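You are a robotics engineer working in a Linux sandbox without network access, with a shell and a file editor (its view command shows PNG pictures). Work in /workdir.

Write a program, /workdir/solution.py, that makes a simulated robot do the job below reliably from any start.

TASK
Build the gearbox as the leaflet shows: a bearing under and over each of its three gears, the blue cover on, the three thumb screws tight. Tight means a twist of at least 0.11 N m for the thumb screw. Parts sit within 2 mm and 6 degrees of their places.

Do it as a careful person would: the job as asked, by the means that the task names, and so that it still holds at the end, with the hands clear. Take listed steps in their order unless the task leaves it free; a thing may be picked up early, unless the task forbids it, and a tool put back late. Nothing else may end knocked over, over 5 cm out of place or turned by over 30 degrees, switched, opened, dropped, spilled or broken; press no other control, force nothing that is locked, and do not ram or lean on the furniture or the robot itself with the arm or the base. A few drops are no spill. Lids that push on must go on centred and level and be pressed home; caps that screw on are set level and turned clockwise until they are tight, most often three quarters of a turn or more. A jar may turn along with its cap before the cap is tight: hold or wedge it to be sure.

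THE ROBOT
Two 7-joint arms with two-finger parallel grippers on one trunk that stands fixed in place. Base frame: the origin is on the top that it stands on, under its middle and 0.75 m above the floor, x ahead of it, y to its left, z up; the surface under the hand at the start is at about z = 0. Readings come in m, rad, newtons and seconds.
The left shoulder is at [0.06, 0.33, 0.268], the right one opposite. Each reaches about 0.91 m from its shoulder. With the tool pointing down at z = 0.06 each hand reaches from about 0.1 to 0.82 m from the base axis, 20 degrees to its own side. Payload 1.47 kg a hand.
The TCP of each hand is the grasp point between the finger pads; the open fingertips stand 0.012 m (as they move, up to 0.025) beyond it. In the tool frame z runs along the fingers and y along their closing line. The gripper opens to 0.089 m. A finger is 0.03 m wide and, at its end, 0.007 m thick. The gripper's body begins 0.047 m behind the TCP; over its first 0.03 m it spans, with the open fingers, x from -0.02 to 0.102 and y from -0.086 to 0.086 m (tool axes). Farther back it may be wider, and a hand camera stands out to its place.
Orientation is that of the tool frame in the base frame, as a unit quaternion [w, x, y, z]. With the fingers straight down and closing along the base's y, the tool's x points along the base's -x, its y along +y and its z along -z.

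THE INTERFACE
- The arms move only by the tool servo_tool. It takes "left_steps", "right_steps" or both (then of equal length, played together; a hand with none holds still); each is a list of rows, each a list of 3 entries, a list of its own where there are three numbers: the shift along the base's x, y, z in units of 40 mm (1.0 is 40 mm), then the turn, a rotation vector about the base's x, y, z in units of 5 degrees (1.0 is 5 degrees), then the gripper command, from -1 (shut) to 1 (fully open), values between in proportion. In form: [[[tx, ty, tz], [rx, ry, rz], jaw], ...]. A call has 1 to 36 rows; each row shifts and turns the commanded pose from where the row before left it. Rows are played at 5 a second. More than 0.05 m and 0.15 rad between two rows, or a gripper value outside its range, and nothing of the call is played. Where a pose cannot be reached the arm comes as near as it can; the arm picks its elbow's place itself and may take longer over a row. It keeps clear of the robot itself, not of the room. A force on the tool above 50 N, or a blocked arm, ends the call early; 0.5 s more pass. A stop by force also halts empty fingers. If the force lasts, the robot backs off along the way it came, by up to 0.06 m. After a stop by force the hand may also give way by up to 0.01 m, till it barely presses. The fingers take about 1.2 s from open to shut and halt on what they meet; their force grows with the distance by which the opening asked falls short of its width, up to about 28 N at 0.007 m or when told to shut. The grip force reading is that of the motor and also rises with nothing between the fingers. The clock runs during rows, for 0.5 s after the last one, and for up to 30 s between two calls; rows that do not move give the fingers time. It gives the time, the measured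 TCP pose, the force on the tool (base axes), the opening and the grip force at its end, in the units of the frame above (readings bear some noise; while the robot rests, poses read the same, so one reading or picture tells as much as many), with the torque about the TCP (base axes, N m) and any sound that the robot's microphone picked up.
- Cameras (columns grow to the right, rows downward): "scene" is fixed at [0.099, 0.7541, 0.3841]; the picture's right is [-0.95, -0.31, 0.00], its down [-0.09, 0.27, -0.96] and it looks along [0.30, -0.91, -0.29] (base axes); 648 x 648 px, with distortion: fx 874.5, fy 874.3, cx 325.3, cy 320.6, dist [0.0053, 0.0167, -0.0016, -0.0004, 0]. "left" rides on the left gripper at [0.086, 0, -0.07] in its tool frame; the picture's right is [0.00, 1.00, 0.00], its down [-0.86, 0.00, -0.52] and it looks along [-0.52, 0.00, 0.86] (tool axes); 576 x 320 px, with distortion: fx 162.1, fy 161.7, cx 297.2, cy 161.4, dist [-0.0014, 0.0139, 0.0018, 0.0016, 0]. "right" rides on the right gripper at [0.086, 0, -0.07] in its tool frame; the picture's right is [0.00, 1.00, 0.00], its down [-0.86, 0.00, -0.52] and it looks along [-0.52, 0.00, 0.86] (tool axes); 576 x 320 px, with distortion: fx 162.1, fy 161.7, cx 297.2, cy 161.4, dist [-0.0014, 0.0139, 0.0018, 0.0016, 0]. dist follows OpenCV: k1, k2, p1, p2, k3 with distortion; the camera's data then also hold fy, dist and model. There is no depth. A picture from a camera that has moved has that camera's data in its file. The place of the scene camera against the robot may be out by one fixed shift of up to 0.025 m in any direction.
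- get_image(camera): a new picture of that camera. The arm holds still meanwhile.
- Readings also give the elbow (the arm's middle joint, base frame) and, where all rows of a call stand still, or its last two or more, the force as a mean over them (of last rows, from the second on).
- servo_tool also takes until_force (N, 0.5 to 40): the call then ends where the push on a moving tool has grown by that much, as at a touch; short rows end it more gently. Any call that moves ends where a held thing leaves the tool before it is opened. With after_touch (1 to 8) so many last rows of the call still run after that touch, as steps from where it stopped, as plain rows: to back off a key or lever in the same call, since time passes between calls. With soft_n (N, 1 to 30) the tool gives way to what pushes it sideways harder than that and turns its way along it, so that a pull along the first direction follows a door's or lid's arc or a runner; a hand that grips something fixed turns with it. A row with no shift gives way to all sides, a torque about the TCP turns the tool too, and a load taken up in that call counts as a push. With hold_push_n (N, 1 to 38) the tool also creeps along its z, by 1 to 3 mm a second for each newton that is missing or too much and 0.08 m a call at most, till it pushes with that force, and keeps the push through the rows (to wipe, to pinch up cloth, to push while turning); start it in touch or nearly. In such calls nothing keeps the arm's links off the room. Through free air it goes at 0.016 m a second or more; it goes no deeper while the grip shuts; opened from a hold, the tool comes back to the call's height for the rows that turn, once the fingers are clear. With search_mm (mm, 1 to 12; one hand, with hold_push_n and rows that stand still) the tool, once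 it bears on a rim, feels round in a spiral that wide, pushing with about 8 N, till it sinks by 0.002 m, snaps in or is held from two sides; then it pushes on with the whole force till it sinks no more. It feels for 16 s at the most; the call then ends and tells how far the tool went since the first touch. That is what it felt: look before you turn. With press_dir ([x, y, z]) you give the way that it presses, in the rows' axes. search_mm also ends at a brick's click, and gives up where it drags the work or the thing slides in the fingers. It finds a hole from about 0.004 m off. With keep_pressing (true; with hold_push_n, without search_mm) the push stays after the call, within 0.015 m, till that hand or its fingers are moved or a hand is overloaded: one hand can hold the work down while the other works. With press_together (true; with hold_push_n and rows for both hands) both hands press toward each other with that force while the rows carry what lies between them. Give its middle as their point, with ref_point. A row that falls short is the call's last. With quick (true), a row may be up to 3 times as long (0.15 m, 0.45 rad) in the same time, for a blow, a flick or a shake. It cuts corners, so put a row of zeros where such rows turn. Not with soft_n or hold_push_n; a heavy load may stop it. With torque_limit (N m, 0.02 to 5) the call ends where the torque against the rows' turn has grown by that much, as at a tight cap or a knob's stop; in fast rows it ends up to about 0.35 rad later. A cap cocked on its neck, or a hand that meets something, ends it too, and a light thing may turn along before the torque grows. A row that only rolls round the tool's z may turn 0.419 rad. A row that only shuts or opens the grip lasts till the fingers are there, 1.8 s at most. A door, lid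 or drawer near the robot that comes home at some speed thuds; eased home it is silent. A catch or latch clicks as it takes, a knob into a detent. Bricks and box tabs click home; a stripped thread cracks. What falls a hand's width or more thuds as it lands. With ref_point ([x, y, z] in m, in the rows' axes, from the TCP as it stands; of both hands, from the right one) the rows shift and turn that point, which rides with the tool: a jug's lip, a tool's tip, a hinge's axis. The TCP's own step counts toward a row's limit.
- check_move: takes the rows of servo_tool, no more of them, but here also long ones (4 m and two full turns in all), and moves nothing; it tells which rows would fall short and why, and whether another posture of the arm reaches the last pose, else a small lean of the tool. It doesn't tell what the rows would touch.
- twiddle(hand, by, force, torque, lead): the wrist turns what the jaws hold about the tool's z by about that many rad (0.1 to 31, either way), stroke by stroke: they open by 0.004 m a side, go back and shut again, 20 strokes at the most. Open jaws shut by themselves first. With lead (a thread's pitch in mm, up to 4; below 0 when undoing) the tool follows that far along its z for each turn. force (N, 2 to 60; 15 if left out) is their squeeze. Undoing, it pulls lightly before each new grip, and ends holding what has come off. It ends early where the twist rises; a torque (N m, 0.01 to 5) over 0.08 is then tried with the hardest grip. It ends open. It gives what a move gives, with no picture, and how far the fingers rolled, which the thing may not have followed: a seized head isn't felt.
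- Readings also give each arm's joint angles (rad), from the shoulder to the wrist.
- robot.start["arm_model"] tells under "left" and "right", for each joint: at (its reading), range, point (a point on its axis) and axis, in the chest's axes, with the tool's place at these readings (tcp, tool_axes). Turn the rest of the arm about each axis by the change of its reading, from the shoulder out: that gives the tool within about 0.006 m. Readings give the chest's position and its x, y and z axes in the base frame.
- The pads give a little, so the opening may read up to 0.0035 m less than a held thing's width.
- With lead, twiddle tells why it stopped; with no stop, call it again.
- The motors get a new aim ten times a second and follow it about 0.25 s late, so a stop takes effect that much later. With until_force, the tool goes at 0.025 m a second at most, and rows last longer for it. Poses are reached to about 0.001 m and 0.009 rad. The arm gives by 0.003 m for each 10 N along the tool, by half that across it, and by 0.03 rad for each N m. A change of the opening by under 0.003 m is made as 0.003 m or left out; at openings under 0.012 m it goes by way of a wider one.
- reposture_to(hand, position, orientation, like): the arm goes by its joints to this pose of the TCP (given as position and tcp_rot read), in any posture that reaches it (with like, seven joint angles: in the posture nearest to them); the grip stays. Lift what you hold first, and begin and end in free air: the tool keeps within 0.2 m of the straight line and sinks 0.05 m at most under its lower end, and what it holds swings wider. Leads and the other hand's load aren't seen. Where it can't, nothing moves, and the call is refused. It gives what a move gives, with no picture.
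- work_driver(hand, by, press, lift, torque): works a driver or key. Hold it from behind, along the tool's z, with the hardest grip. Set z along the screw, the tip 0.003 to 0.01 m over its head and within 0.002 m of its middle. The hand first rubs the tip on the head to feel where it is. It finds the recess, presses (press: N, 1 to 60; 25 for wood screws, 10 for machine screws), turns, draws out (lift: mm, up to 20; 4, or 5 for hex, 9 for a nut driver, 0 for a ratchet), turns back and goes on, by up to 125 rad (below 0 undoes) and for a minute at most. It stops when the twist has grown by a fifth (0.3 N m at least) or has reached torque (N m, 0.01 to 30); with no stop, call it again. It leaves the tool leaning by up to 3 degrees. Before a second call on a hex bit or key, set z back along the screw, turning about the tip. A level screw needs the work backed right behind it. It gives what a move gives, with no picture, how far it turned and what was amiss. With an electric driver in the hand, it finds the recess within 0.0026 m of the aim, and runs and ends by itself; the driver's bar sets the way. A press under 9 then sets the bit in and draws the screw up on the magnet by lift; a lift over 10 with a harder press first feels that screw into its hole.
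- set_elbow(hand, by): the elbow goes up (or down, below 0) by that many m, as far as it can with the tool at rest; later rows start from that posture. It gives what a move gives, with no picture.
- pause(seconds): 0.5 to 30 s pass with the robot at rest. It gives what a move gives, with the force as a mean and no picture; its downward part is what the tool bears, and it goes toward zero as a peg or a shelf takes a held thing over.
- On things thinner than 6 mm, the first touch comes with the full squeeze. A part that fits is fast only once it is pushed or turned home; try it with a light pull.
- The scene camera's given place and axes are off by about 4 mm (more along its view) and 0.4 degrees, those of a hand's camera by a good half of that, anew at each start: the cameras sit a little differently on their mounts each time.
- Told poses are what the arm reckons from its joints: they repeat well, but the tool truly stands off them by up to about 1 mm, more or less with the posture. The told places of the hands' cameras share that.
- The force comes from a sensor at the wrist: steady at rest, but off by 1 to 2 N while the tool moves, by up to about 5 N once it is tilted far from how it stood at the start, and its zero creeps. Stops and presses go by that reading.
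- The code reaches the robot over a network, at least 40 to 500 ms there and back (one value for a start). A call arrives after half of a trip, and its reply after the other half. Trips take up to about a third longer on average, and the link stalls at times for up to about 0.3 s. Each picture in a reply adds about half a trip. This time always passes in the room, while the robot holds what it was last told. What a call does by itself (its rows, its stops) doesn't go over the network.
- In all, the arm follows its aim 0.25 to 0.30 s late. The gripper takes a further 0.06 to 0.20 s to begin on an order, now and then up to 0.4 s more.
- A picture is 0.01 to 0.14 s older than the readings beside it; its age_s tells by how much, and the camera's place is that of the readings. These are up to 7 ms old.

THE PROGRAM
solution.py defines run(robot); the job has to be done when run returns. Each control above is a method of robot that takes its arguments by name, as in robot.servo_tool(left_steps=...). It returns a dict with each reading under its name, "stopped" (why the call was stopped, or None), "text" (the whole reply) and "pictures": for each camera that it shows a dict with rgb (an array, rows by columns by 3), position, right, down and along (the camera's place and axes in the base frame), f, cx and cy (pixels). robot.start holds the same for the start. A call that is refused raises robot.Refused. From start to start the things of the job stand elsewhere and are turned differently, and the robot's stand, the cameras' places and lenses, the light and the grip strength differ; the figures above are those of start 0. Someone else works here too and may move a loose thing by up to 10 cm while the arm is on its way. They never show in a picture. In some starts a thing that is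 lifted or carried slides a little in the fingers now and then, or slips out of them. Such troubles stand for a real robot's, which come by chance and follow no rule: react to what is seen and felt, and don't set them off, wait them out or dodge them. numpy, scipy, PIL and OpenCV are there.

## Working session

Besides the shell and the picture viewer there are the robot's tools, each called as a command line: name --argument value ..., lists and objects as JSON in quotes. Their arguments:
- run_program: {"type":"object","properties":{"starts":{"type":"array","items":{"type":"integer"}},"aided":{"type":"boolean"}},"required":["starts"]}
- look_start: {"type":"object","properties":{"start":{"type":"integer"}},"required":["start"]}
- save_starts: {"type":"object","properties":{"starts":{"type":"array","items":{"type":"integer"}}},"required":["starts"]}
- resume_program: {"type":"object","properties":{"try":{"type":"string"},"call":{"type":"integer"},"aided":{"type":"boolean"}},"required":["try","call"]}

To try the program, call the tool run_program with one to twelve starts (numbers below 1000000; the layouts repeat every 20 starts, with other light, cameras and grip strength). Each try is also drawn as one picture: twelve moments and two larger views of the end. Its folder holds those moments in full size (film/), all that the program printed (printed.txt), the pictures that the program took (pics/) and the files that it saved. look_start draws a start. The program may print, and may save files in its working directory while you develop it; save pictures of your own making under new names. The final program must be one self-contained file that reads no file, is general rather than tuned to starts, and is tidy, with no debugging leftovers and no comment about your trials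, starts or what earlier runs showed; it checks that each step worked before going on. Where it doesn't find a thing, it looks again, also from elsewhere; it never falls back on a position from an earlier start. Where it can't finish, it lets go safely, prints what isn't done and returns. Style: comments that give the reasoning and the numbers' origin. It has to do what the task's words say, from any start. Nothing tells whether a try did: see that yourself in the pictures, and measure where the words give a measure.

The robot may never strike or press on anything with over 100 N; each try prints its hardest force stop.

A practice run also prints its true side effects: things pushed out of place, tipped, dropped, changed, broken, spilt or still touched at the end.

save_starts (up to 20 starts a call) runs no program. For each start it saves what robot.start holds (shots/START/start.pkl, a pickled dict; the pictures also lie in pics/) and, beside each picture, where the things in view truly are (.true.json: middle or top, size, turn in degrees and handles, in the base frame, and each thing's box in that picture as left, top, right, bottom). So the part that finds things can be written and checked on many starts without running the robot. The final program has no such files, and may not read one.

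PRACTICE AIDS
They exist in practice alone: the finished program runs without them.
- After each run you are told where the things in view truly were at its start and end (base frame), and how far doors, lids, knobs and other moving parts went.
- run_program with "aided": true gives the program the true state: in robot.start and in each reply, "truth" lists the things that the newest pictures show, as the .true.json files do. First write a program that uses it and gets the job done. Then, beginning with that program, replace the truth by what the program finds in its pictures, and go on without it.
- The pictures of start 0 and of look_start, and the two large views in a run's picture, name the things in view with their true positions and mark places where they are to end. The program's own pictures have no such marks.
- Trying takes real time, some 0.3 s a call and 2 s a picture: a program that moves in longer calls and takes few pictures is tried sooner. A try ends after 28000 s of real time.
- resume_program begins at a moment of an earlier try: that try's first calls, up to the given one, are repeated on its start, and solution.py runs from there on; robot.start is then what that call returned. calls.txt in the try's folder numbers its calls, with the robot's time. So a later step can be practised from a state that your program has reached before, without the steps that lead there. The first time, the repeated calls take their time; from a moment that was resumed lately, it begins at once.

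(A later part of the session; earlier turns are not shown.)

```bash
cd /workdir; cat src/50_arm.py src/60_finding.py
```

```text
# -------------------------------------------------------------------------------- the arms

FULLY_OPEN = 88.7
TRAVEL_GAP = 10          # mm kept from everything on the way, beside and below
TALLEST_PART = 56        # less the gap, this still clears a top shaft that stands on the board


def upright_hand(yaw):
    """Fingers down, with the camera looking toward the bearing `yaw`."""
    return turn(Z, yaw) @ HAND_DOWN


def lean_and_yaw(R):
    """A hand's orientation as a lean from straight down (a rotation vector) and a yaw."""
    lean = swing(-Z, R[:, 2])
    return rotation_vector(lean), bearing_of(-lean.T @ R[:, 0])


def straight(start, goal, pace=35.0):
    """Poses along a line, no farther apart than a row of servo_tool may be."""
    step = goal.step_from(start)
    count = int(max(np.linalg.norm(step[:3]) / pace, np.linalg.norm(step[3:]) / 0.13)) + 1
    return [start.nudged(step * (i + 1) / count) for i in range(count)]


BALL = np.concatenate([on_circle(np.arange(0, 360, 45)) * np.cos(a) - Z * np.sin(a) for a in (0, 0.5, 1, np.pi / 2)])


class Joints:
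    """An arm's chain of joints in the base frame, to foresee where its links will be."""

    def __init__(self, start, side):
        model, chest = start["arm_model"][side], np.multiply(start["chest position"], 1000)
        self.at, self.range = np.array(model["at"]), np.array(model["range"])
        self.points, self.axes = np.multiply(model["point"], 1000) + chest, unit(np.array(model["axis"]))
        self.tool = Pose(np.multiply(model["tcp"], 1000) + chest,
                         Rotation.from_matrix(np.transpose(model["tool_axes"])).as_matrix())

    def posture(self, angles):
        """A point on each joint's axis, the axes, and the tool's pose."""
        link, points, axes = Pose(), [], []
        turns = Rotation.from_rotvec(self.axes * (angles - self.at)[:, None]).as_matrix()
        for point, axis, R in zip(self.points, self.axes, turns):
            points.append(link(point)), axes.append(link.R @ axis)
            link = link @ Pose(point - R @ point, R)
        return np.array(points), np.array(axes), link @ self.tool

    def toward(self, angles, goal, steps=3, moving=1):
        """Like the robot, it reaches a nearby pose with the least motion of the (moving) joints."""
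        for _ in range(steps):
            points, axes, tool = self.posture(angles)
            J = np.vstack([np.cross(axes, tool.p - points).T, axes.T]) * moving
            step = J.T @ np.linalg.solve(J @ J.T + 1e-6 * np.eye(6), goal.step_from(tool))
            angles = angles + step / max(1, 2 * abs(step).max())
        return angles

    def unwound(self, angles):
        """The posture that holds the tool in the same pose with the third joint at 0."""
        seed = np.r_[angles[0] + angles[2], 0, 0, angles[3], 0, angles[5:]]
        return self.toward(seed, self.posture(angles)[2], 20, np.arange(7) != 2)

    def underside(self, angles):
        """Points round the forearm and the wrist, which are about 130 mm thick, and round the
        elbow, which bulges out by as much to the side."""
        points, axes, _ = self.posture(angles)
        forearm = points[5] + np.outer((0, 70, 140, 210, 280), unit(axes[4] * (axes[4] @ (points[3] - points[5]))))
        centres = np.r_[forearm, points[3] + np.outer((-55, 55), axes[3]), points[6:]]
        return (centres[:, None] + BALL * np.reshape((85, 75, 65, 65, 65, 80, 80, 60), (-1, 1, 1))).reshape(-1, 3)


class Arm:
    """One arm with its gripper and its camera.  Its poses are given in the board's frame."""

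    def __init__(self, robot, side):
        self.robot, self.side, self.sign = robot, side, 1 if side == "left" else -1
        self.frame = Pose()        # the robot's base as seen from the board
        self.error = np.zeros(6)   # by how much the arm's own reckoning is out just here
        self.height_error = 0.0    # the part of that which a touch has shown
        self.asked = FULLY_OPEN    # the opening last asked for
        self.load = None           # the Thing in the fingers, with its pose in the tool frame
        self.grip = None           # the Grip that holds it
        self.gripped = 0.0         # the opening at which the fingers closed on it
        self.read(robot.start)
        self.mount = self.told.inverse() @ told_camera(robot.start["pictures"][side])
        self.joints = Joints(robot.start, side)
        self.foot = self.joints.points[0] * (1, 1, 0)

    def read(self, reply):
        w, *xyz = reply[self.side + "_tcp_rot"]
        self.told = Pose(np.multiply(reply[self.side + "_position"], 1000),
                         Rotation.from_quat([*xyz, w]).as_matrix())
        self.opening = 1000 * reply[self.side + "_gripper_width"]
        self.angles = np.array(reply[self.side + "_joint angles"])
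        self.twist = reply[self.side + "_torque"][2]  # against a clockwise turn, seen from above
        self.reply = reply
        return reply["stopped"]

    @property
    def pose(self):
        return (self.frame @ self.told).nudged(self.error)

    def snap(self):
        view = View(self.robot.get_image(camera=self.side)["pictures"][self.side], self.pose @ self.mount)
        for corners in finger_boxes(self.opening) + hand_boxes(self.opening)[:5]:
            view.hide(self.pose(box(*corners)))
        for x, y, _ in self.foot * ((1, 1, 1), (1, -1, 1)):  # bolts there look like parts
            view.hide(self.frame(np.r_[ring(x, y, 68, 0), ring(x, y, 68, 60)]))
        return view

    def pose_in(self, view):
        return view.pose @ self.mount.inverse()

    def look(self, rough=False):
        """Takes a picture, and corrects the hand's pose by the grid in it.  The height is left
        alone: the arm reckons that to 0.3 mm, the camera only to 1 mm."""
        view = self.snap()
        if view.register(rough):
            self.error = self.pose_in(view).step_from(self.frame @ self.told)
            self.error[2] = self.height_error
        return view

    def rows(self, poses, opening):
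        jaw = float(np.clip(2 * opening / FULLY_OPEN - 1, -1, 1))
        steps = [b.step_from(a).reshape(2, 3) @ self.frame.R for a, b in zip([self.pose] + poses, poses)]
        return [[(shift / 40).tolist(), (np.degrees(spin) / 5).tolist(), jaw] for shift, spin in steps]

    def play(self, poses, opening=None, **options):
        """Moves through the poses, one row each; gives the reason if the robot stopped early."""
        if opening is not None:
            self.asked = opening
        rows = self.rows(poses, self.asked)
        for i in range(0, len(rows), 36):
            stopped = self.read(self.robot.servo_tool(**{self.side + "_steps": rows[i:i + 36]}, **options))
            if self.load and self.asked == 0 and ("left the tool" in str(stopped) or self.opening < 2):
                lost, self.load = self.load, None
                raise Setback("the %s slipped out of the fingers" % lost.shape.name)
            if stopped:
                return stopped
        return None

    def foresee(self, poses, relief):
        """Whether the joints allow this way, with the elbow high and the links clear of things."""
        angles, base = self.angles, self.frame.inverse()
        for pose in poses:
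            before, angles = angles, self.joints.toward(angles, base @ pose)
            spare = np.minimum(angles - self.joints.range[:, 0], self.joints.range[:, 1] - angles)
            if (np.any((spare < 0.06) & (abs(angles) > abs(before))) or abs(angles - before).max() > 0.45
                    or self.joints.posture(angles)[0][3, 2] < 370
                    or relief.headroom(self.frame(self.joints.underside(angles)), TRAVEL_GAP) < TRAVEL_GAP):
                return False
        return True

    def can_follow(self, poses, relief):
        """Also asks the robot, which knows its own body; it takes 36 rows, so they are thinned out."""
        rows = self.rows(poses[::-1][::len(poses) // 36 + 1][::-1], self.asked)
        return (self.foresee(poses, relief)
                and "fall short" not in self.robot.check_move(**{self.side + "_steps": rows})["text"])

    def rise_to(self, height):
        if self.pose.p[2] < height - 3:
            self.shift(Z * (height - self.pose.p[2]), 25.0)

    def unwind(self, allowed=0.9):
        """With the upper arm near upright the first and third joints drift apart from move to move,
        until the elbow swings out to the side or a joint meets its limit.  This takes that back."""
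        if abs(self.angles[2]) > allowed:
            self.rise_to(150)  # the hand may sink by 50 mm on the way
            *xyz, w = Rotation.from_matrix(self.told.R).as_quat().tolist()
            try:
                self.read(self.robot.reposture_to(hand=self.side, position=(self.told.p / 1000).tolist(),
                                                  orientation=[w, *xyz], like=self.joints.unwound(self.angles).tolist()))
            except self.robot.Refused:
                self.read(self.robot.set_elbow(hand=self.side, by=0.2))

    def set_opening(self, opening):
        self.play([self.pose] * 3, opening)

    def shift(self, by, pace=12.0):
        return self.play(straight(self.pose, self.pose.moved(by), pace))

    def settle(self, goal, within=0.3):
        """Friction in the joints leaves each move about 0.5 mm out; small steps take that up."""
        for _ in range(4):
            miss = goal.step_from(self.pose)
            if np.linalg.norm(miss[:2]) < within and abs(miss[2]) < 2 * within \
                    and np.degrees(np.linalg.norm(miss[3:])) < 1.2 * within:
                break
            self.play(straight(self.pose, goal, 8.0) + [goal])

    def polar(self, pose):
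        """Reach, azimuth, height, lean and wrist turn; the wrist cannot pass through 0 or 360."""
        out = pose.p - self.frame(self.foot)
        azimuth = bearing_of(out)
        lean, yaw = lean_and_yaw(pose.R)
        here = np.allclose(pose.p, self.pose.p)
        middle = 180 + here * self.sign * np.degrees(self.angles[6])
        return np.r_[np.linalg.norm(out[:2]), azimuth, pose.p[2], lean, middle + wrap(yaw - azimuth - middle)]

    def sweep(self, start, goal):
        """Poses from start to goal as the arm swings round its foot, never in toward it."""
        a, b = self.polar(start), self.polar(goal)
        span = abs(b - a)
        travel = np.linalg.norm([span[0], np.radians(span[1]) * max(a[0], b[0]), span[2]])
        spin = np.hypot(abs((b - a)[[1, 6]].sum()), np.degrees(np.linalg.norm(span[3:6])))
        count = int(max(travel / 35, spin / 7.3)) + 1
        return [Pose(self.frame(self.foot) * (1, 1, 0) + on_circle(c[1]) * c[0] + Z * c[2],
                     Rotation.from_rotvec(c[3:6]).as_matrix() @ upright_hand(c[1] + c[6]))
                for c in np.linspace(a, b, count + 1)]

    def route(self, start, goal, relief, opening, load):
        """Up, across and down, as low as the things on the way allow: a part that slips out
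        of the fingers then does not fall far."""
        across = self.sweep(start, goal)
        points = np.concatenate([*hand_points(round(opening)), *([load.pose(load.shape.skin)] if load else [])])
        fine = [p for a, b in zip(across, across[1:]) for p in straight(a, b, 15.0)]
        room = min(relief.headroom(p(points), TRAVEL_GAP) for p in [start] + fine)
        if np.linalg.norm((goal.p - start.p)[:2]) > 60:  # something may have been put in the way
            room = min(room, min(p(points)[:, 2].min() for p in (start, goal)) - TALLEST_PART)
        lift = Z * max(0.0, TRAVEL_GAP - room)
        across = [p.moved(lift) for p in across]
        if lift[2] < 1:
            return straight(start, across[1], 45.0) + across[2:] + [goal]
        # The arm trails its rows by 0.3 s; a repeated pose lets it catch up at the corners.
        return (straight(start, across[0], 20.0) + across + [across[-1]]
                + straight(across[-1], goal, 15.0) + [goal])

    def travel(self, goal, relief, opening=None):
        """Goes to a pose in free air; gives whether it got there."""
        widest = self.opening if opening is None else max(self.opening, opening)
        stopped = self.play(self.route(self.pose, goal, relief, widest, self.load), opening)
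        miss = goal.step_from(self.pose)
        return not stopped and np.linalg.norm(miss[:3]) < 5 and np.linalg.norm(miss[3:]) < 0.05

    def feel_down(self, depth, force=3.0, pace=1.0):
        """Sinks by `pace` mm a row, slowly enough to stop gently; gives whether it touched."""
        return bool(self.play(straight(self.pose, self.pose.moved(-Z * depth), pace), until_force=force))

    def press_down(self, force, **options):
        self.play([self.pose] * 2, press_dir=(-Z @ self.frame.R).tolist(), hold_push_n=force, **options)

    def azimuth(self, point):
        return bearing_of(point - self.frame(self.foot))

    def station(self, x, y, z, yaw):
        """A pose with the fingers down, given in the base frame for the left arm, mirrored for the right."""
        return self.frame @ Pose((x, y * self.sign, z), upright_hand(yaw * self.sign))

    def parking(self):
        """A pose beside the board: on the left high above the bin, on the right short of the wall."""
        return self.station(330, 470 if self.sign > 0 else min(470, 440 + self.frame.p[1]), 330, -90)

# ---------------------------------------------------------------------- finding the parts

def without(views, blocks):
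    """Copies of the views in which the given convex blocks are blanked out."""
    copies = [copy.copy(view) for view in views]
    for view in copies:
        view.free = view.free.copy()
        for block in blocks:
            view.hide(block, 1)
    return copies


def among(views, things):
    """Copies of the views in which to look at something that may lie on or against known things."""
    copies, relief = without(views, []), Relief(things)
    for view in copies:
        view.relief = relief
        for thing in things + FIXTURES + [Thing(BOARD, Pose())]:
            view.blank_edges(thing)
    return copies


def nearest_views(views, point, count):
    showing = [view for view in views if view.sees(point + 10 * np.r_[np.eye(3), -np.eye(3)]).mean() > 0.4]
    return sorted(showing, key=lambda view: np.linalg.norm(view.pose.p - point))[:count]


def table_cells(height):
    """The bench top between the robot and the leaflet in 2 mm cells, `height` above it."""
    cells = np.stack(np.broadcast_arrays(np.arange(-300.0, 158, 2)[:, None], np.arange(-470.0, 420, 2), 0), -1)
    cells[..., 2] = ground(cells) + height
    return cells


def consensus(views, maps, cells):
    """For each cell the lower median of the maps' values, over the near views that show it."""
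    values = []
    for view, image in zip(views, maps):
        uv = view.project(cells)
        shown = (sample(view.free, uv) > 0.99) & (np.linalg.norm(cells - view.pose.p, axis=-1) < 340)
        values.append(np.where(shown, sample(image, uv), np.float32(np.inf)))
    values = np.sort(values, 0)
    count = np.isfinite(values).sum(0)
    return np.where(count > 1, np.take_along_axis(values, np.maximum(count - 1, 0)[None] // 2, 0)[0], 0)


def corners(view):
    """High where edges run in several directions, as on a part; low on grain and on long edges."""
    gx, gy = (g * view.free[..., None] for g in view.slopes)
    xx, yy, xy = (cv2.GaussianBlur(np.mean(m, 2), (0, 0), 3.5) for m in (gx * gx, gy * gy, gx * gy))
    return np.sqrt(np.maximum((xx + yy) / 2 - np.hypot((xx - yy) / 2, xy), 0))


def spots(views, near, count):
    """Places at which something stands out in most pictures, the clearest first."""
    maps, found = [corners(view) for view in views], []
    for height in (7, 23):  # most parts lie low, but of a polished shaft only the top shows
        cells = table_cells(height)
        strength = cv2.GaussianBlur(consensus(views, maps, cells).astype(np.float32), (0, 0), 1.5)
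        peaks = (strength == ndimage.maximum_filter(strength, 11)) & (strength > 0.012)
        if near is not None:
            peaks &= np.linalg.norm(cells[..., :2] - near[:2], axis=-1) < 170
        found += zip(strength[peaks], cells[peaks])
    places = []
    for _, place in sorted(found, key=lambda f: -f[0]):
        if all(np.linalg.norm((place - other)[:2]) > 8 for other in places):
            places.append(place)
    return places[:count]


def leanings(tilts):
    """Rotations that tip the z axis by each of the tilts, toward bearings about 15 degrees apart."""
    return np.array([turn(on_circle(heading), tilt) for tilt in tilts
                     for heading in np.linspace(0, 360, max(1, round(24 * np.sin(np.radians(tilt)))), endpoint=False)])


def search(shape, spot, turns, views, relief, span, keep, step=2.0):
    """Rests the shape in each turn at each place near the spot; gives the best few."""
    if len(turns) > 64:  # in portions, to spare memory
        return best_of([thing for half in np.array_split(turns, 2)
                        for thing in search(shape, spot, half, views, relief, span, keep, step)], keep)
    ticks = np.arange(-span, span + 0.1, step)
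    places = np.array([(spot[0] + x, spot[1] + y, 0) for x in ticks for y in ticks if np.hypot(x, y) <= span + 1])
    skin = (shape.skin[::len(shape.skin) // 80 + 1] - shape.middle) @ turns.transpose(0, 2, 1)
    middles = places - Z * relief.headroom(places[:, None] + skin[:, None], 0)[..., None]
    centred = middles[:, len(places) // 2]
    total, count = 0, 30
    for view in views:
        # So near the spot, moving the shape only shifts its outline in the picture.
        _, uv, along, seen = view.outline(shape, centred - turns @ shape.middle, turns)
        shown = np.argsort(~seen, 1, kind="stable")[:, :seen.sum(1).max()]
        uv, along = (np.take_along_axis(as_complex(m), shown, 1) for m in (uv, unit(along) * seen[..., None]))
        shifts = as_complex(view.project(middles) - view.project(centred)[:, None])
        edges = sample(as_pairs(view.edges * view.free), as_pairs(uv[:, None] + shifts[:, :, None]))
        total = total - (as_complex(edges) @ np.conj(along * along)[..., None])[..., 0].real
        count = count + seen.sum(1, keepdims=True)
    score = total / count
    best = score.argmax(1)
    return [Thing(shape, Pose(middles[i, best[i]] - turns[i] @ shape.middle, turns[i]), score[i, best[i]])
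            for i in np.argsort(-score.max(1))[:keep]]


def refine(shape, pose, views):
    """Fits the pose freely.  If the part then stands or lies flat on the ground, its height and
    tilt are known exactly, and the rest is fitted again with that."""
    pose = fit(shape, pose, views, 1.5, 4)
    tilt, floor = angle_between(pose.axis, Z), ground(pose(shape.middle))
    rest = 90 * round(tilt / 90)
    flat = pose @ Pose(shape.middle)
    flat.R = turn(unit(np.cross(Z, pose.axis)), rest - tilt) @ flat.R
    flat = flat @ Pose(-shape.middle)
    sunk = floor - flat(shape.skin)[:, 2].min()
    if abs(rest - tilt) < 8 and abs(sunk) < 3:
        flat = fit(shape, flat.moved(Z * sunk), views, (1.5, 1.5, 0), (0, 0, 4))
        if agreement(shape, flat, views) > 0.88 * agreement(shape, pose, views):
            pose = flat
    return Thing(shape, pose, likeness(shape, pose, views))


def best_of(things, count):
    return sorted(things, key=lambda thing: -thing.score)[:count]


NUDGES = np.array([turn(X, a) @ turn(Y, b) for a in (-6, 0, 6) for b in (-6, 0, 6)])


def rough_places(shape, spot, turns, views, relief, span):
    """A coarse search, and a fine one round each of its best results."""
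    poses = [search(shape, rough.middle, rough.pose.R @ NUDGES, views, relief, 4, 1, 1.0)[0].pose
             for rough in search(shape, spot, turns, views, relief, span, 4)]
    return best_of([Thing(shape, pose, likeness(shape, pose, views)) for pose in poses], 4)


def locate(shape, spot, turns, views, relief, span):
    return best_of([refine(shape, rough.pose, views)
                    for rough in rough_places(shape, spot, turns, views, relief, span)], 1)[0]


def find_cover(views, relief):
    """The cover is the one large blue thing; its long axis leaves two ways round to try."""
    cells = table_cells(COVER_TOP)
    tones = (np.log(view.rgb.astype(np.float32) + 25).transpose(2, 0, 1) for view in views)
    blue = [np.float32(np.minimum(b - r - 0.2, b - g) > 0.12) for r, g, b in tones]
    labels, count = ndimage.label(consensus(views, blue, cells) > 0.5)
    sizes = np.bincount(labels.ravel(), minlength=2)[1:]
    if sizes.max() < 500:  # a third of its top
        return None
    patch = cells[labels == 1 + sizes.argmax()]
    spot = patch.mean(0)
    heading = bearing_of(np.linalg.svd(patch[:, :2] - spot[:2], full_matrices=False)[2][0])
    spins = turn(Z, heading + np.add.outer((-90, 90), (-8, -4, 0, 4, 8)).ravel())
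    near = nearest_views(views, spot, 6)
    turns = (leanings((0, 10, 20, 30))[:, None] @ spins).reshape(-1, 3, 3)
    return locate(COVER, spot, turns, near, relief, 10)


ANY_TURN = leanings((0, 20, 40, 70, 90, 110, 140, 160, 180))
RECOGNISED = 0.42  # parts score 0.5 to 0.8, and the best chance likenesses about 0.35


def recognise(views, wanted, known, near=None):
    """Finds the wanted shapes (a list, with repeats) among what is not known already."""
    wanted, found = list(wanted), []

    def take(thing):
        if thing and thing.shape in wanted and thing.score > RECOGNISED and all(
                np.linalg.norm(thing.middle - other.middle) > 9 for other in known + found):
            wanted.remove(thing.shape)
            found.append(thing)

    for shape, posts in ((SMALL_BEARING, SMALL_POSTS), (LARGE_BEARING, LARGE_POSTS)):
        for post in posts if shape in wanted else ():
            close = nearest_views(views, np.array([*post, POST_TOP]), 5)
            pose = fit(shape, Pose((*post, POST_TOP)), close, (0.5, 0.5, 0), 0)
            take(Thing(shape, pose, agreement(shape, pose, close)))
    if COVER in wanted:
        take(find_cover(views, Relief(known + found)))
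    # Clear cases first: once they are blanked out, the faint ones have less to compete with.
    # Most parts lie in the open, but one that fell may lie on or against something.
    for least, in_the_open in ((0.6, True), (0.5, True), (0.55, False), (RECOGNISED, True), (RECOGNISED, False)):
        shapes = [shape for shape in dict.fromkeys(wanted) if shape is not COVER]
        if not shapes:
            break
        clear = without(among(views, known + found), blocks_of(FIXTURES + known + found) if in_the_open else [])
        places = [(spot, nearest_views(clear, spot, 6)) for spot in spots(clear, near, 16 if in_the_open else 28)]
        guesses = []
        for shape in shapes:
            span = 8 + shape.radius // 3 + shape.length // 8
            rough = [rough_places(shape, spot, ANY_TURN, close, clear[0].relief, span)[0]
                     for spot, close in places if len(close) > 1]
            guesses += [refine(shape, guess.pose, nearest_views(clear, guess.middle, 6))
                        for guess in best_of(rough, 2 + 2 * wanted.count(shape))]
        earlier = len(found)
        for guess in best_of(guesses, None):
            # What a better guess has explained no longer counts for this one.
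            close = without(nearest_views(clear, guess.middle, 6), blocks_of(found[earlier:]))
            if guess.score > least and np.mean([v.sees(guess.pose(guess.shape.skin)) for v in close] or 0) > 0.35:
                take(guess)
    return found
```

```bash
cd /workdir; cat src/65_grips.py src/70_bench.py
```

```text
# ---------------------------------------------------------------------------------- grips

class Grip:
    """A way to hold a part: across `width`, with the point `at` of the part lying `aside` from the
    pads' middle and `depth` above their ends, and the hand pitched and spun against the part.
    An endwise grip closes along the part's axis."""

    def __init__(self, width, at, depth, aside=0.0, pitch=0.0, spin=0.0, endwise=False):
        self.width, self.at, self.endwise, self.cost = width, np.array(at, float), endwise, 0.0
        R = turn(Y, pitch) @ HAND_DOWN @ turn(Z, -spin) @ turn(X, 90 * endwise)
        self.held = Pose((aside, 0, fingertip(width) - depth), R) @ Pose(-self.at)

    def tool(self, pose, spin=0.0):
        """The hand's pose on a part at `pose`; at spin 0 it closes along the part's y."""
        return pose @ Pose(R=turn(Z, spin)) @ self.held.inverse()

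    def opening(self, gap):
        return max(self.width + 2 * gap, 14.0)  # below 12 mm the gripper opens wide first


# The stretches by which each part can be taken: width between the pads, from, to.  The pads
# close on a gear's pitch circle.
BANDS = {SMALL_BEARING: [(19, 0, 7)], LARGE_BEARING: [(24, 0, 7)], IDLER_GEAR: [(27, 0, 10)],
         IDLER_SHAFT: [(9.6, 14, 24), (9.6, 7, 17)], DIFF_GEAR: [(14.6, 17, 33), (49, 7, 17)],
         TOP_SHAFT: [(9.6, 17, 29), (6.4, 29, 44), (19, 7, 17)], SCREW: [(16, 26, 36), (4, 4, 16)]}


@functools.lru_cache(None)
def any_grips(shape):
    """Grips at all pitches, out to the pads' corners, that get a firm hold of a stretch.  They
    come in families of one stretch and pitch, the firmest of each first."""
    if shape is COVER:
        return [[Grip(14, (0, 1.2, 32), 11.5, spin=spin)] for spin in (90, -90)]
    families = []
    for (width, low, high), pitch in itertools.product(BANDS[shape], range(-165, 181, 15)):
        family = []
        for aside, depth in itertools.product((-12, -10, -7, 0, 7, 10, 12), (2.5, 4, 5.5, 8)):
            grip = Grip(width, Z * (low + high) / 2, depth, aside, pitch)
            line = grip.held(Z * np.arange(low, high, 0.25)[:, None])
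            bearing = 0.25 * np.sum((abs(line[:, 0]) < 14.2) & (line[:, 2] < fingertip(width) - 0.8))
            if bearing > 4.5 and not shape.contains(grip.held.inverse()(hand_points(round(width + 4))[0]), 0.8):
                grip.cost = 3.5 - 0.3 * min(bearing, 10) - 0.05 * depth
                family.append(grip)
        families.append(sorted(family, key=lambda grip: grip.cost))
    # Where there is no room beside a part that lies or stands on edge, there may be at its ends.
    families.append([Grip(shape.length, shape.middle, depth, aside, endwise=True)
                     for depth in (5, 2.5, 0)[:2 + shape.reversible] for aside in (0, -10, 10)])
    for grip in families[-1]:
        grip.cost = 3.0
    return families


def level_spin(pose):
    """The spin at which the fingers close along a level line."""
    return bearing_of(pose.R[2, :2]) if angle_between(pose.axis, Z) % 180 > 1 else -bearing_of(pose.R[:, 0])


def approach(tool):
    """Downward, as far as that keeps the pads in their planes."""
    return unit(-Z + tool.R[:, 1] * tool.R[2, 1])


def hand_room(tool, opening, relief):
    """How well a hand fits among the things about it: 0 (not), 1 (just) or 2 (with ease)."""
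    fingers, rest = (tool(points) for points in hand_points(round(opening)))
    if abs(tool.R[2, 1]) > 0.1:  # it does not come straight down
        fingers, rest = (p - approach(tool) * np.reshape((0, 10, 20), (-1, 1, 1)) for p in (fingers, rest))
    if relief.headroom(fingers, 1).min() < 0.9 or relief.headroom(rest, 5).min() < 4:
        return 0
    return 1 + (relief.headroom(fingers, 4).min() > 0.9 and relief.headroom(rest, 12).min() > 10)


def strain(arm, tool):
    """How far a pose is from those that suit the arm: 0 if it is easy, 10 or more if out of reach."""
    wrist = tool(-Z * 247)  # the wrist's bend lies 247 mm behind the TCP
    reach = np.linalg.norm((wrist - arm.frame(arm.foot))[:2])
    twist = abs(wrap(lean_and_yaw(tool.R)[1] - arm.azimuth(wrist) - 180))
    # The wrist, the gripper's body and the camera have to stay off the other arm's base.
    apart = np.linalg.norm((tool(np.array([(0, 0, -247), (0, 0, -100), (86, 0, -80)])) - arm.frame(arm.foot * (1, -1, 1)))[:, :2], axis=1)
    return ((max(0, 280 - reach) / 28) ** 2 + (max(0, reach - 560) / 65) ** 2 + (max(0, twist - 110) / 22) ** 2
            + np.sum((np.maximum((175, 160, 130) - apart, 0) / 12) ** 2))

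# ------------------------------------------------------------------------------ the bench

NARROW = 14.0  # an opening at which the fingers hide little of the picture
# Stations from which each camera, 200 mm up, sees a strip 200 by 400 mm: a far lane on the arm's
# own side, and a lane near the robot on the other side, where this arm need not fold up.
SURVEY = ([(380, y, 130, 90) for y in (420, 335, 250, 165, 80, -5)]
          + [(190, y, 130, 90) for y in (40, -40, -120, -200, -280)])
KIT = ([SMALL_BEARING] * 4 + [LARGE_BEARING] * 2 + [SCREW] * 3
       + [IDLER_SHAFT, DIFF_GEAR, TOP_SHAFT, IDLER_GEAR, COVER])


class Bench:
    """The two arms, and what they have seen of the things before them."""

    def __init__(self, robot):
        self.robot = robot
        self.arms = [Arm(robot, "right"), Arm(robot, "left")]
        self.busy = None
        self.housing = Thing(LOWER_HALF, Pose())
        self.loose, self.built = [], []
        self.lost_at = None  # where a part was last missed
        self.unfound = 0     # how many parts even the widest search has not turned up

    def things(self, but=None):
        return [thing for thing in [self.housing] + self.built + self.loose if thing is not but]

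    def relief(self, but=None):
        return Relief(self.things(but))

    def use(self, arm):
        """Only one hand is over the board at a time."""
        if self.busy not in (None, arm):
            self.park(self.busy)
        self.busy = arm
        arm.unwind()
        return arm

    def park(self, arm):
        arm.rise_to(150)
        if not arm.foresee(arm.sweep(arm.pose, arm.parking()), self.relief()):
            arm.unwind(0.2)
        arm.travel(arm.parking(), self.relief())

    def find_board(self):
        """Finds the green rectangle from high above; its far side is the one toward the leaflet."""
        arm, other = self.arms
        other.play(other.sweep(other.pose, other.parking())[1:], NARROW)
        self.busy = arm
        plane = np.stack(np.broadcast_arrays(np.arange(0, 800, 2.0)[:, None], np.arange(-600, 600, 2.0), MAT), -1)
        green = np.zeros(plane.shape[:2], np.uint8)
        for station in ((370, 0, 300, 180), (300, 120, 320, 180), (440, -120, 320, 180), (400, 0, 400, 120)):
            goal = arm.station(*station)
            arm.play(arm.sweep(arm.pose, goal)[1:] + [goal], NARROW)
            view = arm.snap()
            green |= sample(greenish(view.rgb) * view.free, view.project(plane)) > 0.5
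            labels, count = ndimage.label(cv2.morphologyEx(green, cv2.MORPH_OPEN, np.ones((7, 7))))
            if count:
                largest = labels == 1 + np.argmax(np.bincount(labels.ravel())[1:])
                corners = cv2.boxPoints(cv2.minAreaRect(plane[largest][:, :2].astype(np.float32)))
                short, long = sorted((corners[1] - corners[0], corners[2] - corners[1]), key=np.linalg.norm)
                if np.all(abs(np.linalg.norm([short, long], axis=1) - 2 * BOARD_HALF) < 16):
                    board = Pose((*corners.mean(0), 0), turn(Z, bearing_of(short * np.sign(short[0]))))
                    arm.frame = other.frame = board.inverse()
                    return
        raise Stuck("the parts board was not found")

    def calibrate(self, arm):
        """Finds where the camera sits on the hand by turning the wrist, and the fingers' true
        height by touching the rim of the large pocket."""
        self.use(arm)
        above = np.array([*DIFF_SEAT, 100.0])
        errors, axes, views = [], [], []
        for wrist in (45, 135, 225, 315)[::-arm.sign]:
            arm.travel(Pose(above, upright_hand(arm.azimuth(above) + wrist)), self.relief(), 19.0)
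            view = arm.look(rough=True)
            if view.registered:
                errors.append(arm.pose_in(view).step_from(arm.frame @ arm.told))
                axes.append(np.kron(np.eye(2), arm.pose.R))
                views.append(view)
        if len(views) < 3:
            raise Stuck("the %s camera does not make out the mat's grid" % arm.side)
        # What turns along with the wrist is the mount's error; the rest is that of the board's place.
        J = np.vstack([np.hstack([np.eye(6), a[:, [0, 1, 3, 4]]]) for a in axes])
        common, offset = np.split(np.linalg.lstsq(J, np.concatenate(errors), rcond=None)[0], [6])
        arm.mount = Pose().nudged(np.insert(offset, [2, 4], (-common[2], 0))) @ arm.mount
        arm.frame = (arm.frame @ arm.told).nudged(common * (1, 1, 0, 0, 0, 1)) @ arm.told.inverse()
        arm.error = np.zeros(6)
        self.housing.pose = fit(LOWER_HALF, self.housing.pose, views, (1.5, 1.5, 0), (0, 0, 1.5))
        if agreement(LOWER_HALF, self.housing.pose, views) < RECOGNISED:
            raise Stuck("the lower half is not between its pegs")

        touching = self.housing.pose((*DIFF_SEAT, POCKET_RIM + fingertip(19.0)))
        arm.travel(Pose(touching + Z * 7, upright_hand(90 * arm.sign)), self.relief())
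        arm.look()
        arm.settle(Pose(touching + Z * 5, upright_hand(90 * arm.sign)), 0.7)
        if not arm.feel_down(10):
            raise Stuck("the %s hand did not feel the lower half" % arm.side)
        arm.press_down(3)
        arm.error[2] = arm.height_error = touching[2] - arm.pose.p[2]
        arm.mount = arm.mount.moved(Z * arm.height_error)
        trace("touch", arm.side, arm.height_error, arm.reply[arm.side + "_force"])
        arm.shift(Z * 60, 20.0)

    def missing(self):
        wanted = list(KIT)
        for thing in self.built + self.loose:
            wanted.remove(thing.shape)
        return wanted

    def survey_views(self, arm, offset=(0, 0, 0, 0)):
        self.use(arm)
        views = []
        for station in SURVEY:
            arm.travel(arm.station(*np.add(station, offset)), self.relief(), NARROW)
            views.append(arm.look())
        return views

    def prepare(self):
        self.find_board()
        views = []
        for arm in self.arms:
            self.calibrate(arm)
            views += self.survey_views(arm)
        self.loose = recognise(views, KIT, self.things())

    def viewpoints(self, arm, point, count, height, spread, opening, relief):
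        """The cost of seeing a point from several sides, and the hand's poses for that.  The point
        is best seen between the open fingers; if need be the hand keeps farther off or higher up."""
        options, chosen, now = [], [], arm.polar(arm.pose)[6]
        for wrist, (ahead, aside, rise, cost) in itertools.product(range(30, 331, 15), (
                (15, 0, 0, 0), (2, 0, 25, 1.5), (-15, 0, 60, 4), (75, 0, 0, 3), (45, 70, 0, 4), (45, -70, 0, 4))):
            yaw = arm.azimuth(point) + wrist
            tool = Pose(point * (1, 1, 0) + turn(Z, yaw) @ (ahead, aside, height + rise), upright_hand(yaw))
            if relief.headroom(tool(np.concatenate(hand_points(round(opening)))), TRAVEL_GAP) > TRAVEL_GAP / 2:
                options.append((strain(arm, tool) + cost + abs(wrist - now) / 100, wrist, tool))
        while options and len(chosen) < count:
            chosen.append(min(options, key=lambda o: o[0]))
            options = [o for o in options if abs(o[1] - chosen[-1][1]) >= spread and o[0] < chosen[0][0] + 12]
        chosen.sort(key=lambda o: o[1])
        if chosen and abs(chosen[0][1] - now) > abs(chosen[-1][1] - now):
            chosen.reverse()
        cost = (sum(o[0] for o in chosen) + 15 * (count - len(chosen))) / count + 1.5 * (arm is not self.busy)
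        return cost, arm, [o[2] for o in chosen]

    def close_views(self, point, count, height=95.0, spread=70.0, opening=70.0):
        relief, views = self.relief(), []
        _, arm, tools = min((self.viewpoints(arm, point, count, height, spread, opening, relief) for arm in self.arms),
                            key=lambda o: o[0])
        for tool in tools:
            self.use(arm).travel(tool, relief, opening)
            views.append(arm.look())
        return views

    def review(self, views, but=None):
        """Forgets loose things that these pictures ought to show and do not: they have been moved."""
        for thing in [thing for thing in self.loose if thing is not but]:
            close = [view for view in views if np.linalg.norm(view.pose.p - thing.middle) < 270
                     and view.sees(thing.pose(thing.shape.skin)).mean() > 0.8]
            if len(close) > 1 and agreement(thing.shape, thing.pose, close) < 0.45 * thing.score:
                seen = fit(thing.shape, thing.pose, close, (1, 1, 0), 0)
                trace("review", thing.shape.name, thing.middle, thing.score, agreement(thing.shape, thing.pose, close), agreement(thing.shape, seen, close), len(close))
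                if agreement(thing.shape, seen, close) < 0.45 * thing.score:
                    self.loose.remove(thing)
                    self.lost_at = thing.middle

    def look_for(self, shape):
        """Searches round the place where something was lost, and then all over the bench, for
        this shape and for whatever else is missing, since that may lie in the hands' way."""
        def content():
            self.unfound = min(self.unfound, len(self.missing()))
            return len(self.missing()) == self.unfound and any(thing.shape is shape for thing in self.loose)

        for offset in (None, (0, 0, 0, 0), (35, 40, -15, 25), (-25, -30, 40, -25)):
            if content():
                return
            if offset:
                views = [view for arm in sorted(self.arms, key=lambda arm: arm is not self.busy)
                         for view in self.survey_views(arm, offset)]
            elif self.lost_at is not None:
                views = self.close_views(self.lost_at, 6, 125.0, 45.0, NARROW)
            else:
                continue
            self.review(views)
            wanted = self.missing()
            found = recognise(views, wanted, self.things(), None if offset else self.lost_at)
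            trace("look_for", offset, [s.name for s in wanted], [v.call for v in views][::len(views) - 1], *[x for t in found for x in (t.shape.name, t.middle, t.pose.axis, t.score)])
            self.loose += found
        self.unfound = len(self.missing())
        if not content():
            raise Stuck("no %s is to be found" % shape.name)

    def examine(self, thing):
        """Measures a loose thing from close by; forgets it if it is not there any more."""
        views = self.close_views(thing.middle, 3, max(80.0, thing.middle[2] + 55))
        self.review(views, thing)
        seen = Thing(thing.shape, thing.pose, 0.0)
        if on_post(thing):
            seen.pose = fit(thing.shape, thing.pose, views, (0.7, 0.7, 0), 0)
            seen.score = agreement(thing.shape, seen.pose, views)
        if seen.score < 0.6:
            views = among(views, self.things(thing))
            seen = refine(thing.shape, thing.pose, views)
        if seen.score < 0.6 and thing.shape is not COVER and views:
            seen = best_of([seen, locate(thing.shape, thing.middle, ANY_TURN, views, views[0].relief, 14)], 1)[0]
        thing.pose, thing.score = seen.pose, seen.score
        if seen.score < RECOGNISED:
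            trace("not there", thing.shape.name, thing.middle, seen.score)
            self.loose.remove(thing)
            self.lost_at = thing.middle

    def find(self, shape):
        """A loose part of this shape, freshly measured.  One that has fallen comes first."""
        examined = []
        for _ in range(8):
            self.look_for(shape)
            thing = min((thing for thing in self.loose if thing.shape is shape),
                        key=lambda thing: np.linalg.norm(thing.middle) + 500 * on_post(thing))
            if thing in examined:
                return thing
            self.examine(thing)
            examined.append(thing)
        raise Stuck("the %s is never where it was seen" % shape.name)


def on_post(thing):
    return thing.shape in (SMALL_BEARING, LARGE_BEARING) and any(
        np.linalg.norm(thing.pose.p - (*post, POST_TOP)) < 2 for post in SMALL_POSTS + LARGE_POSTS)
```

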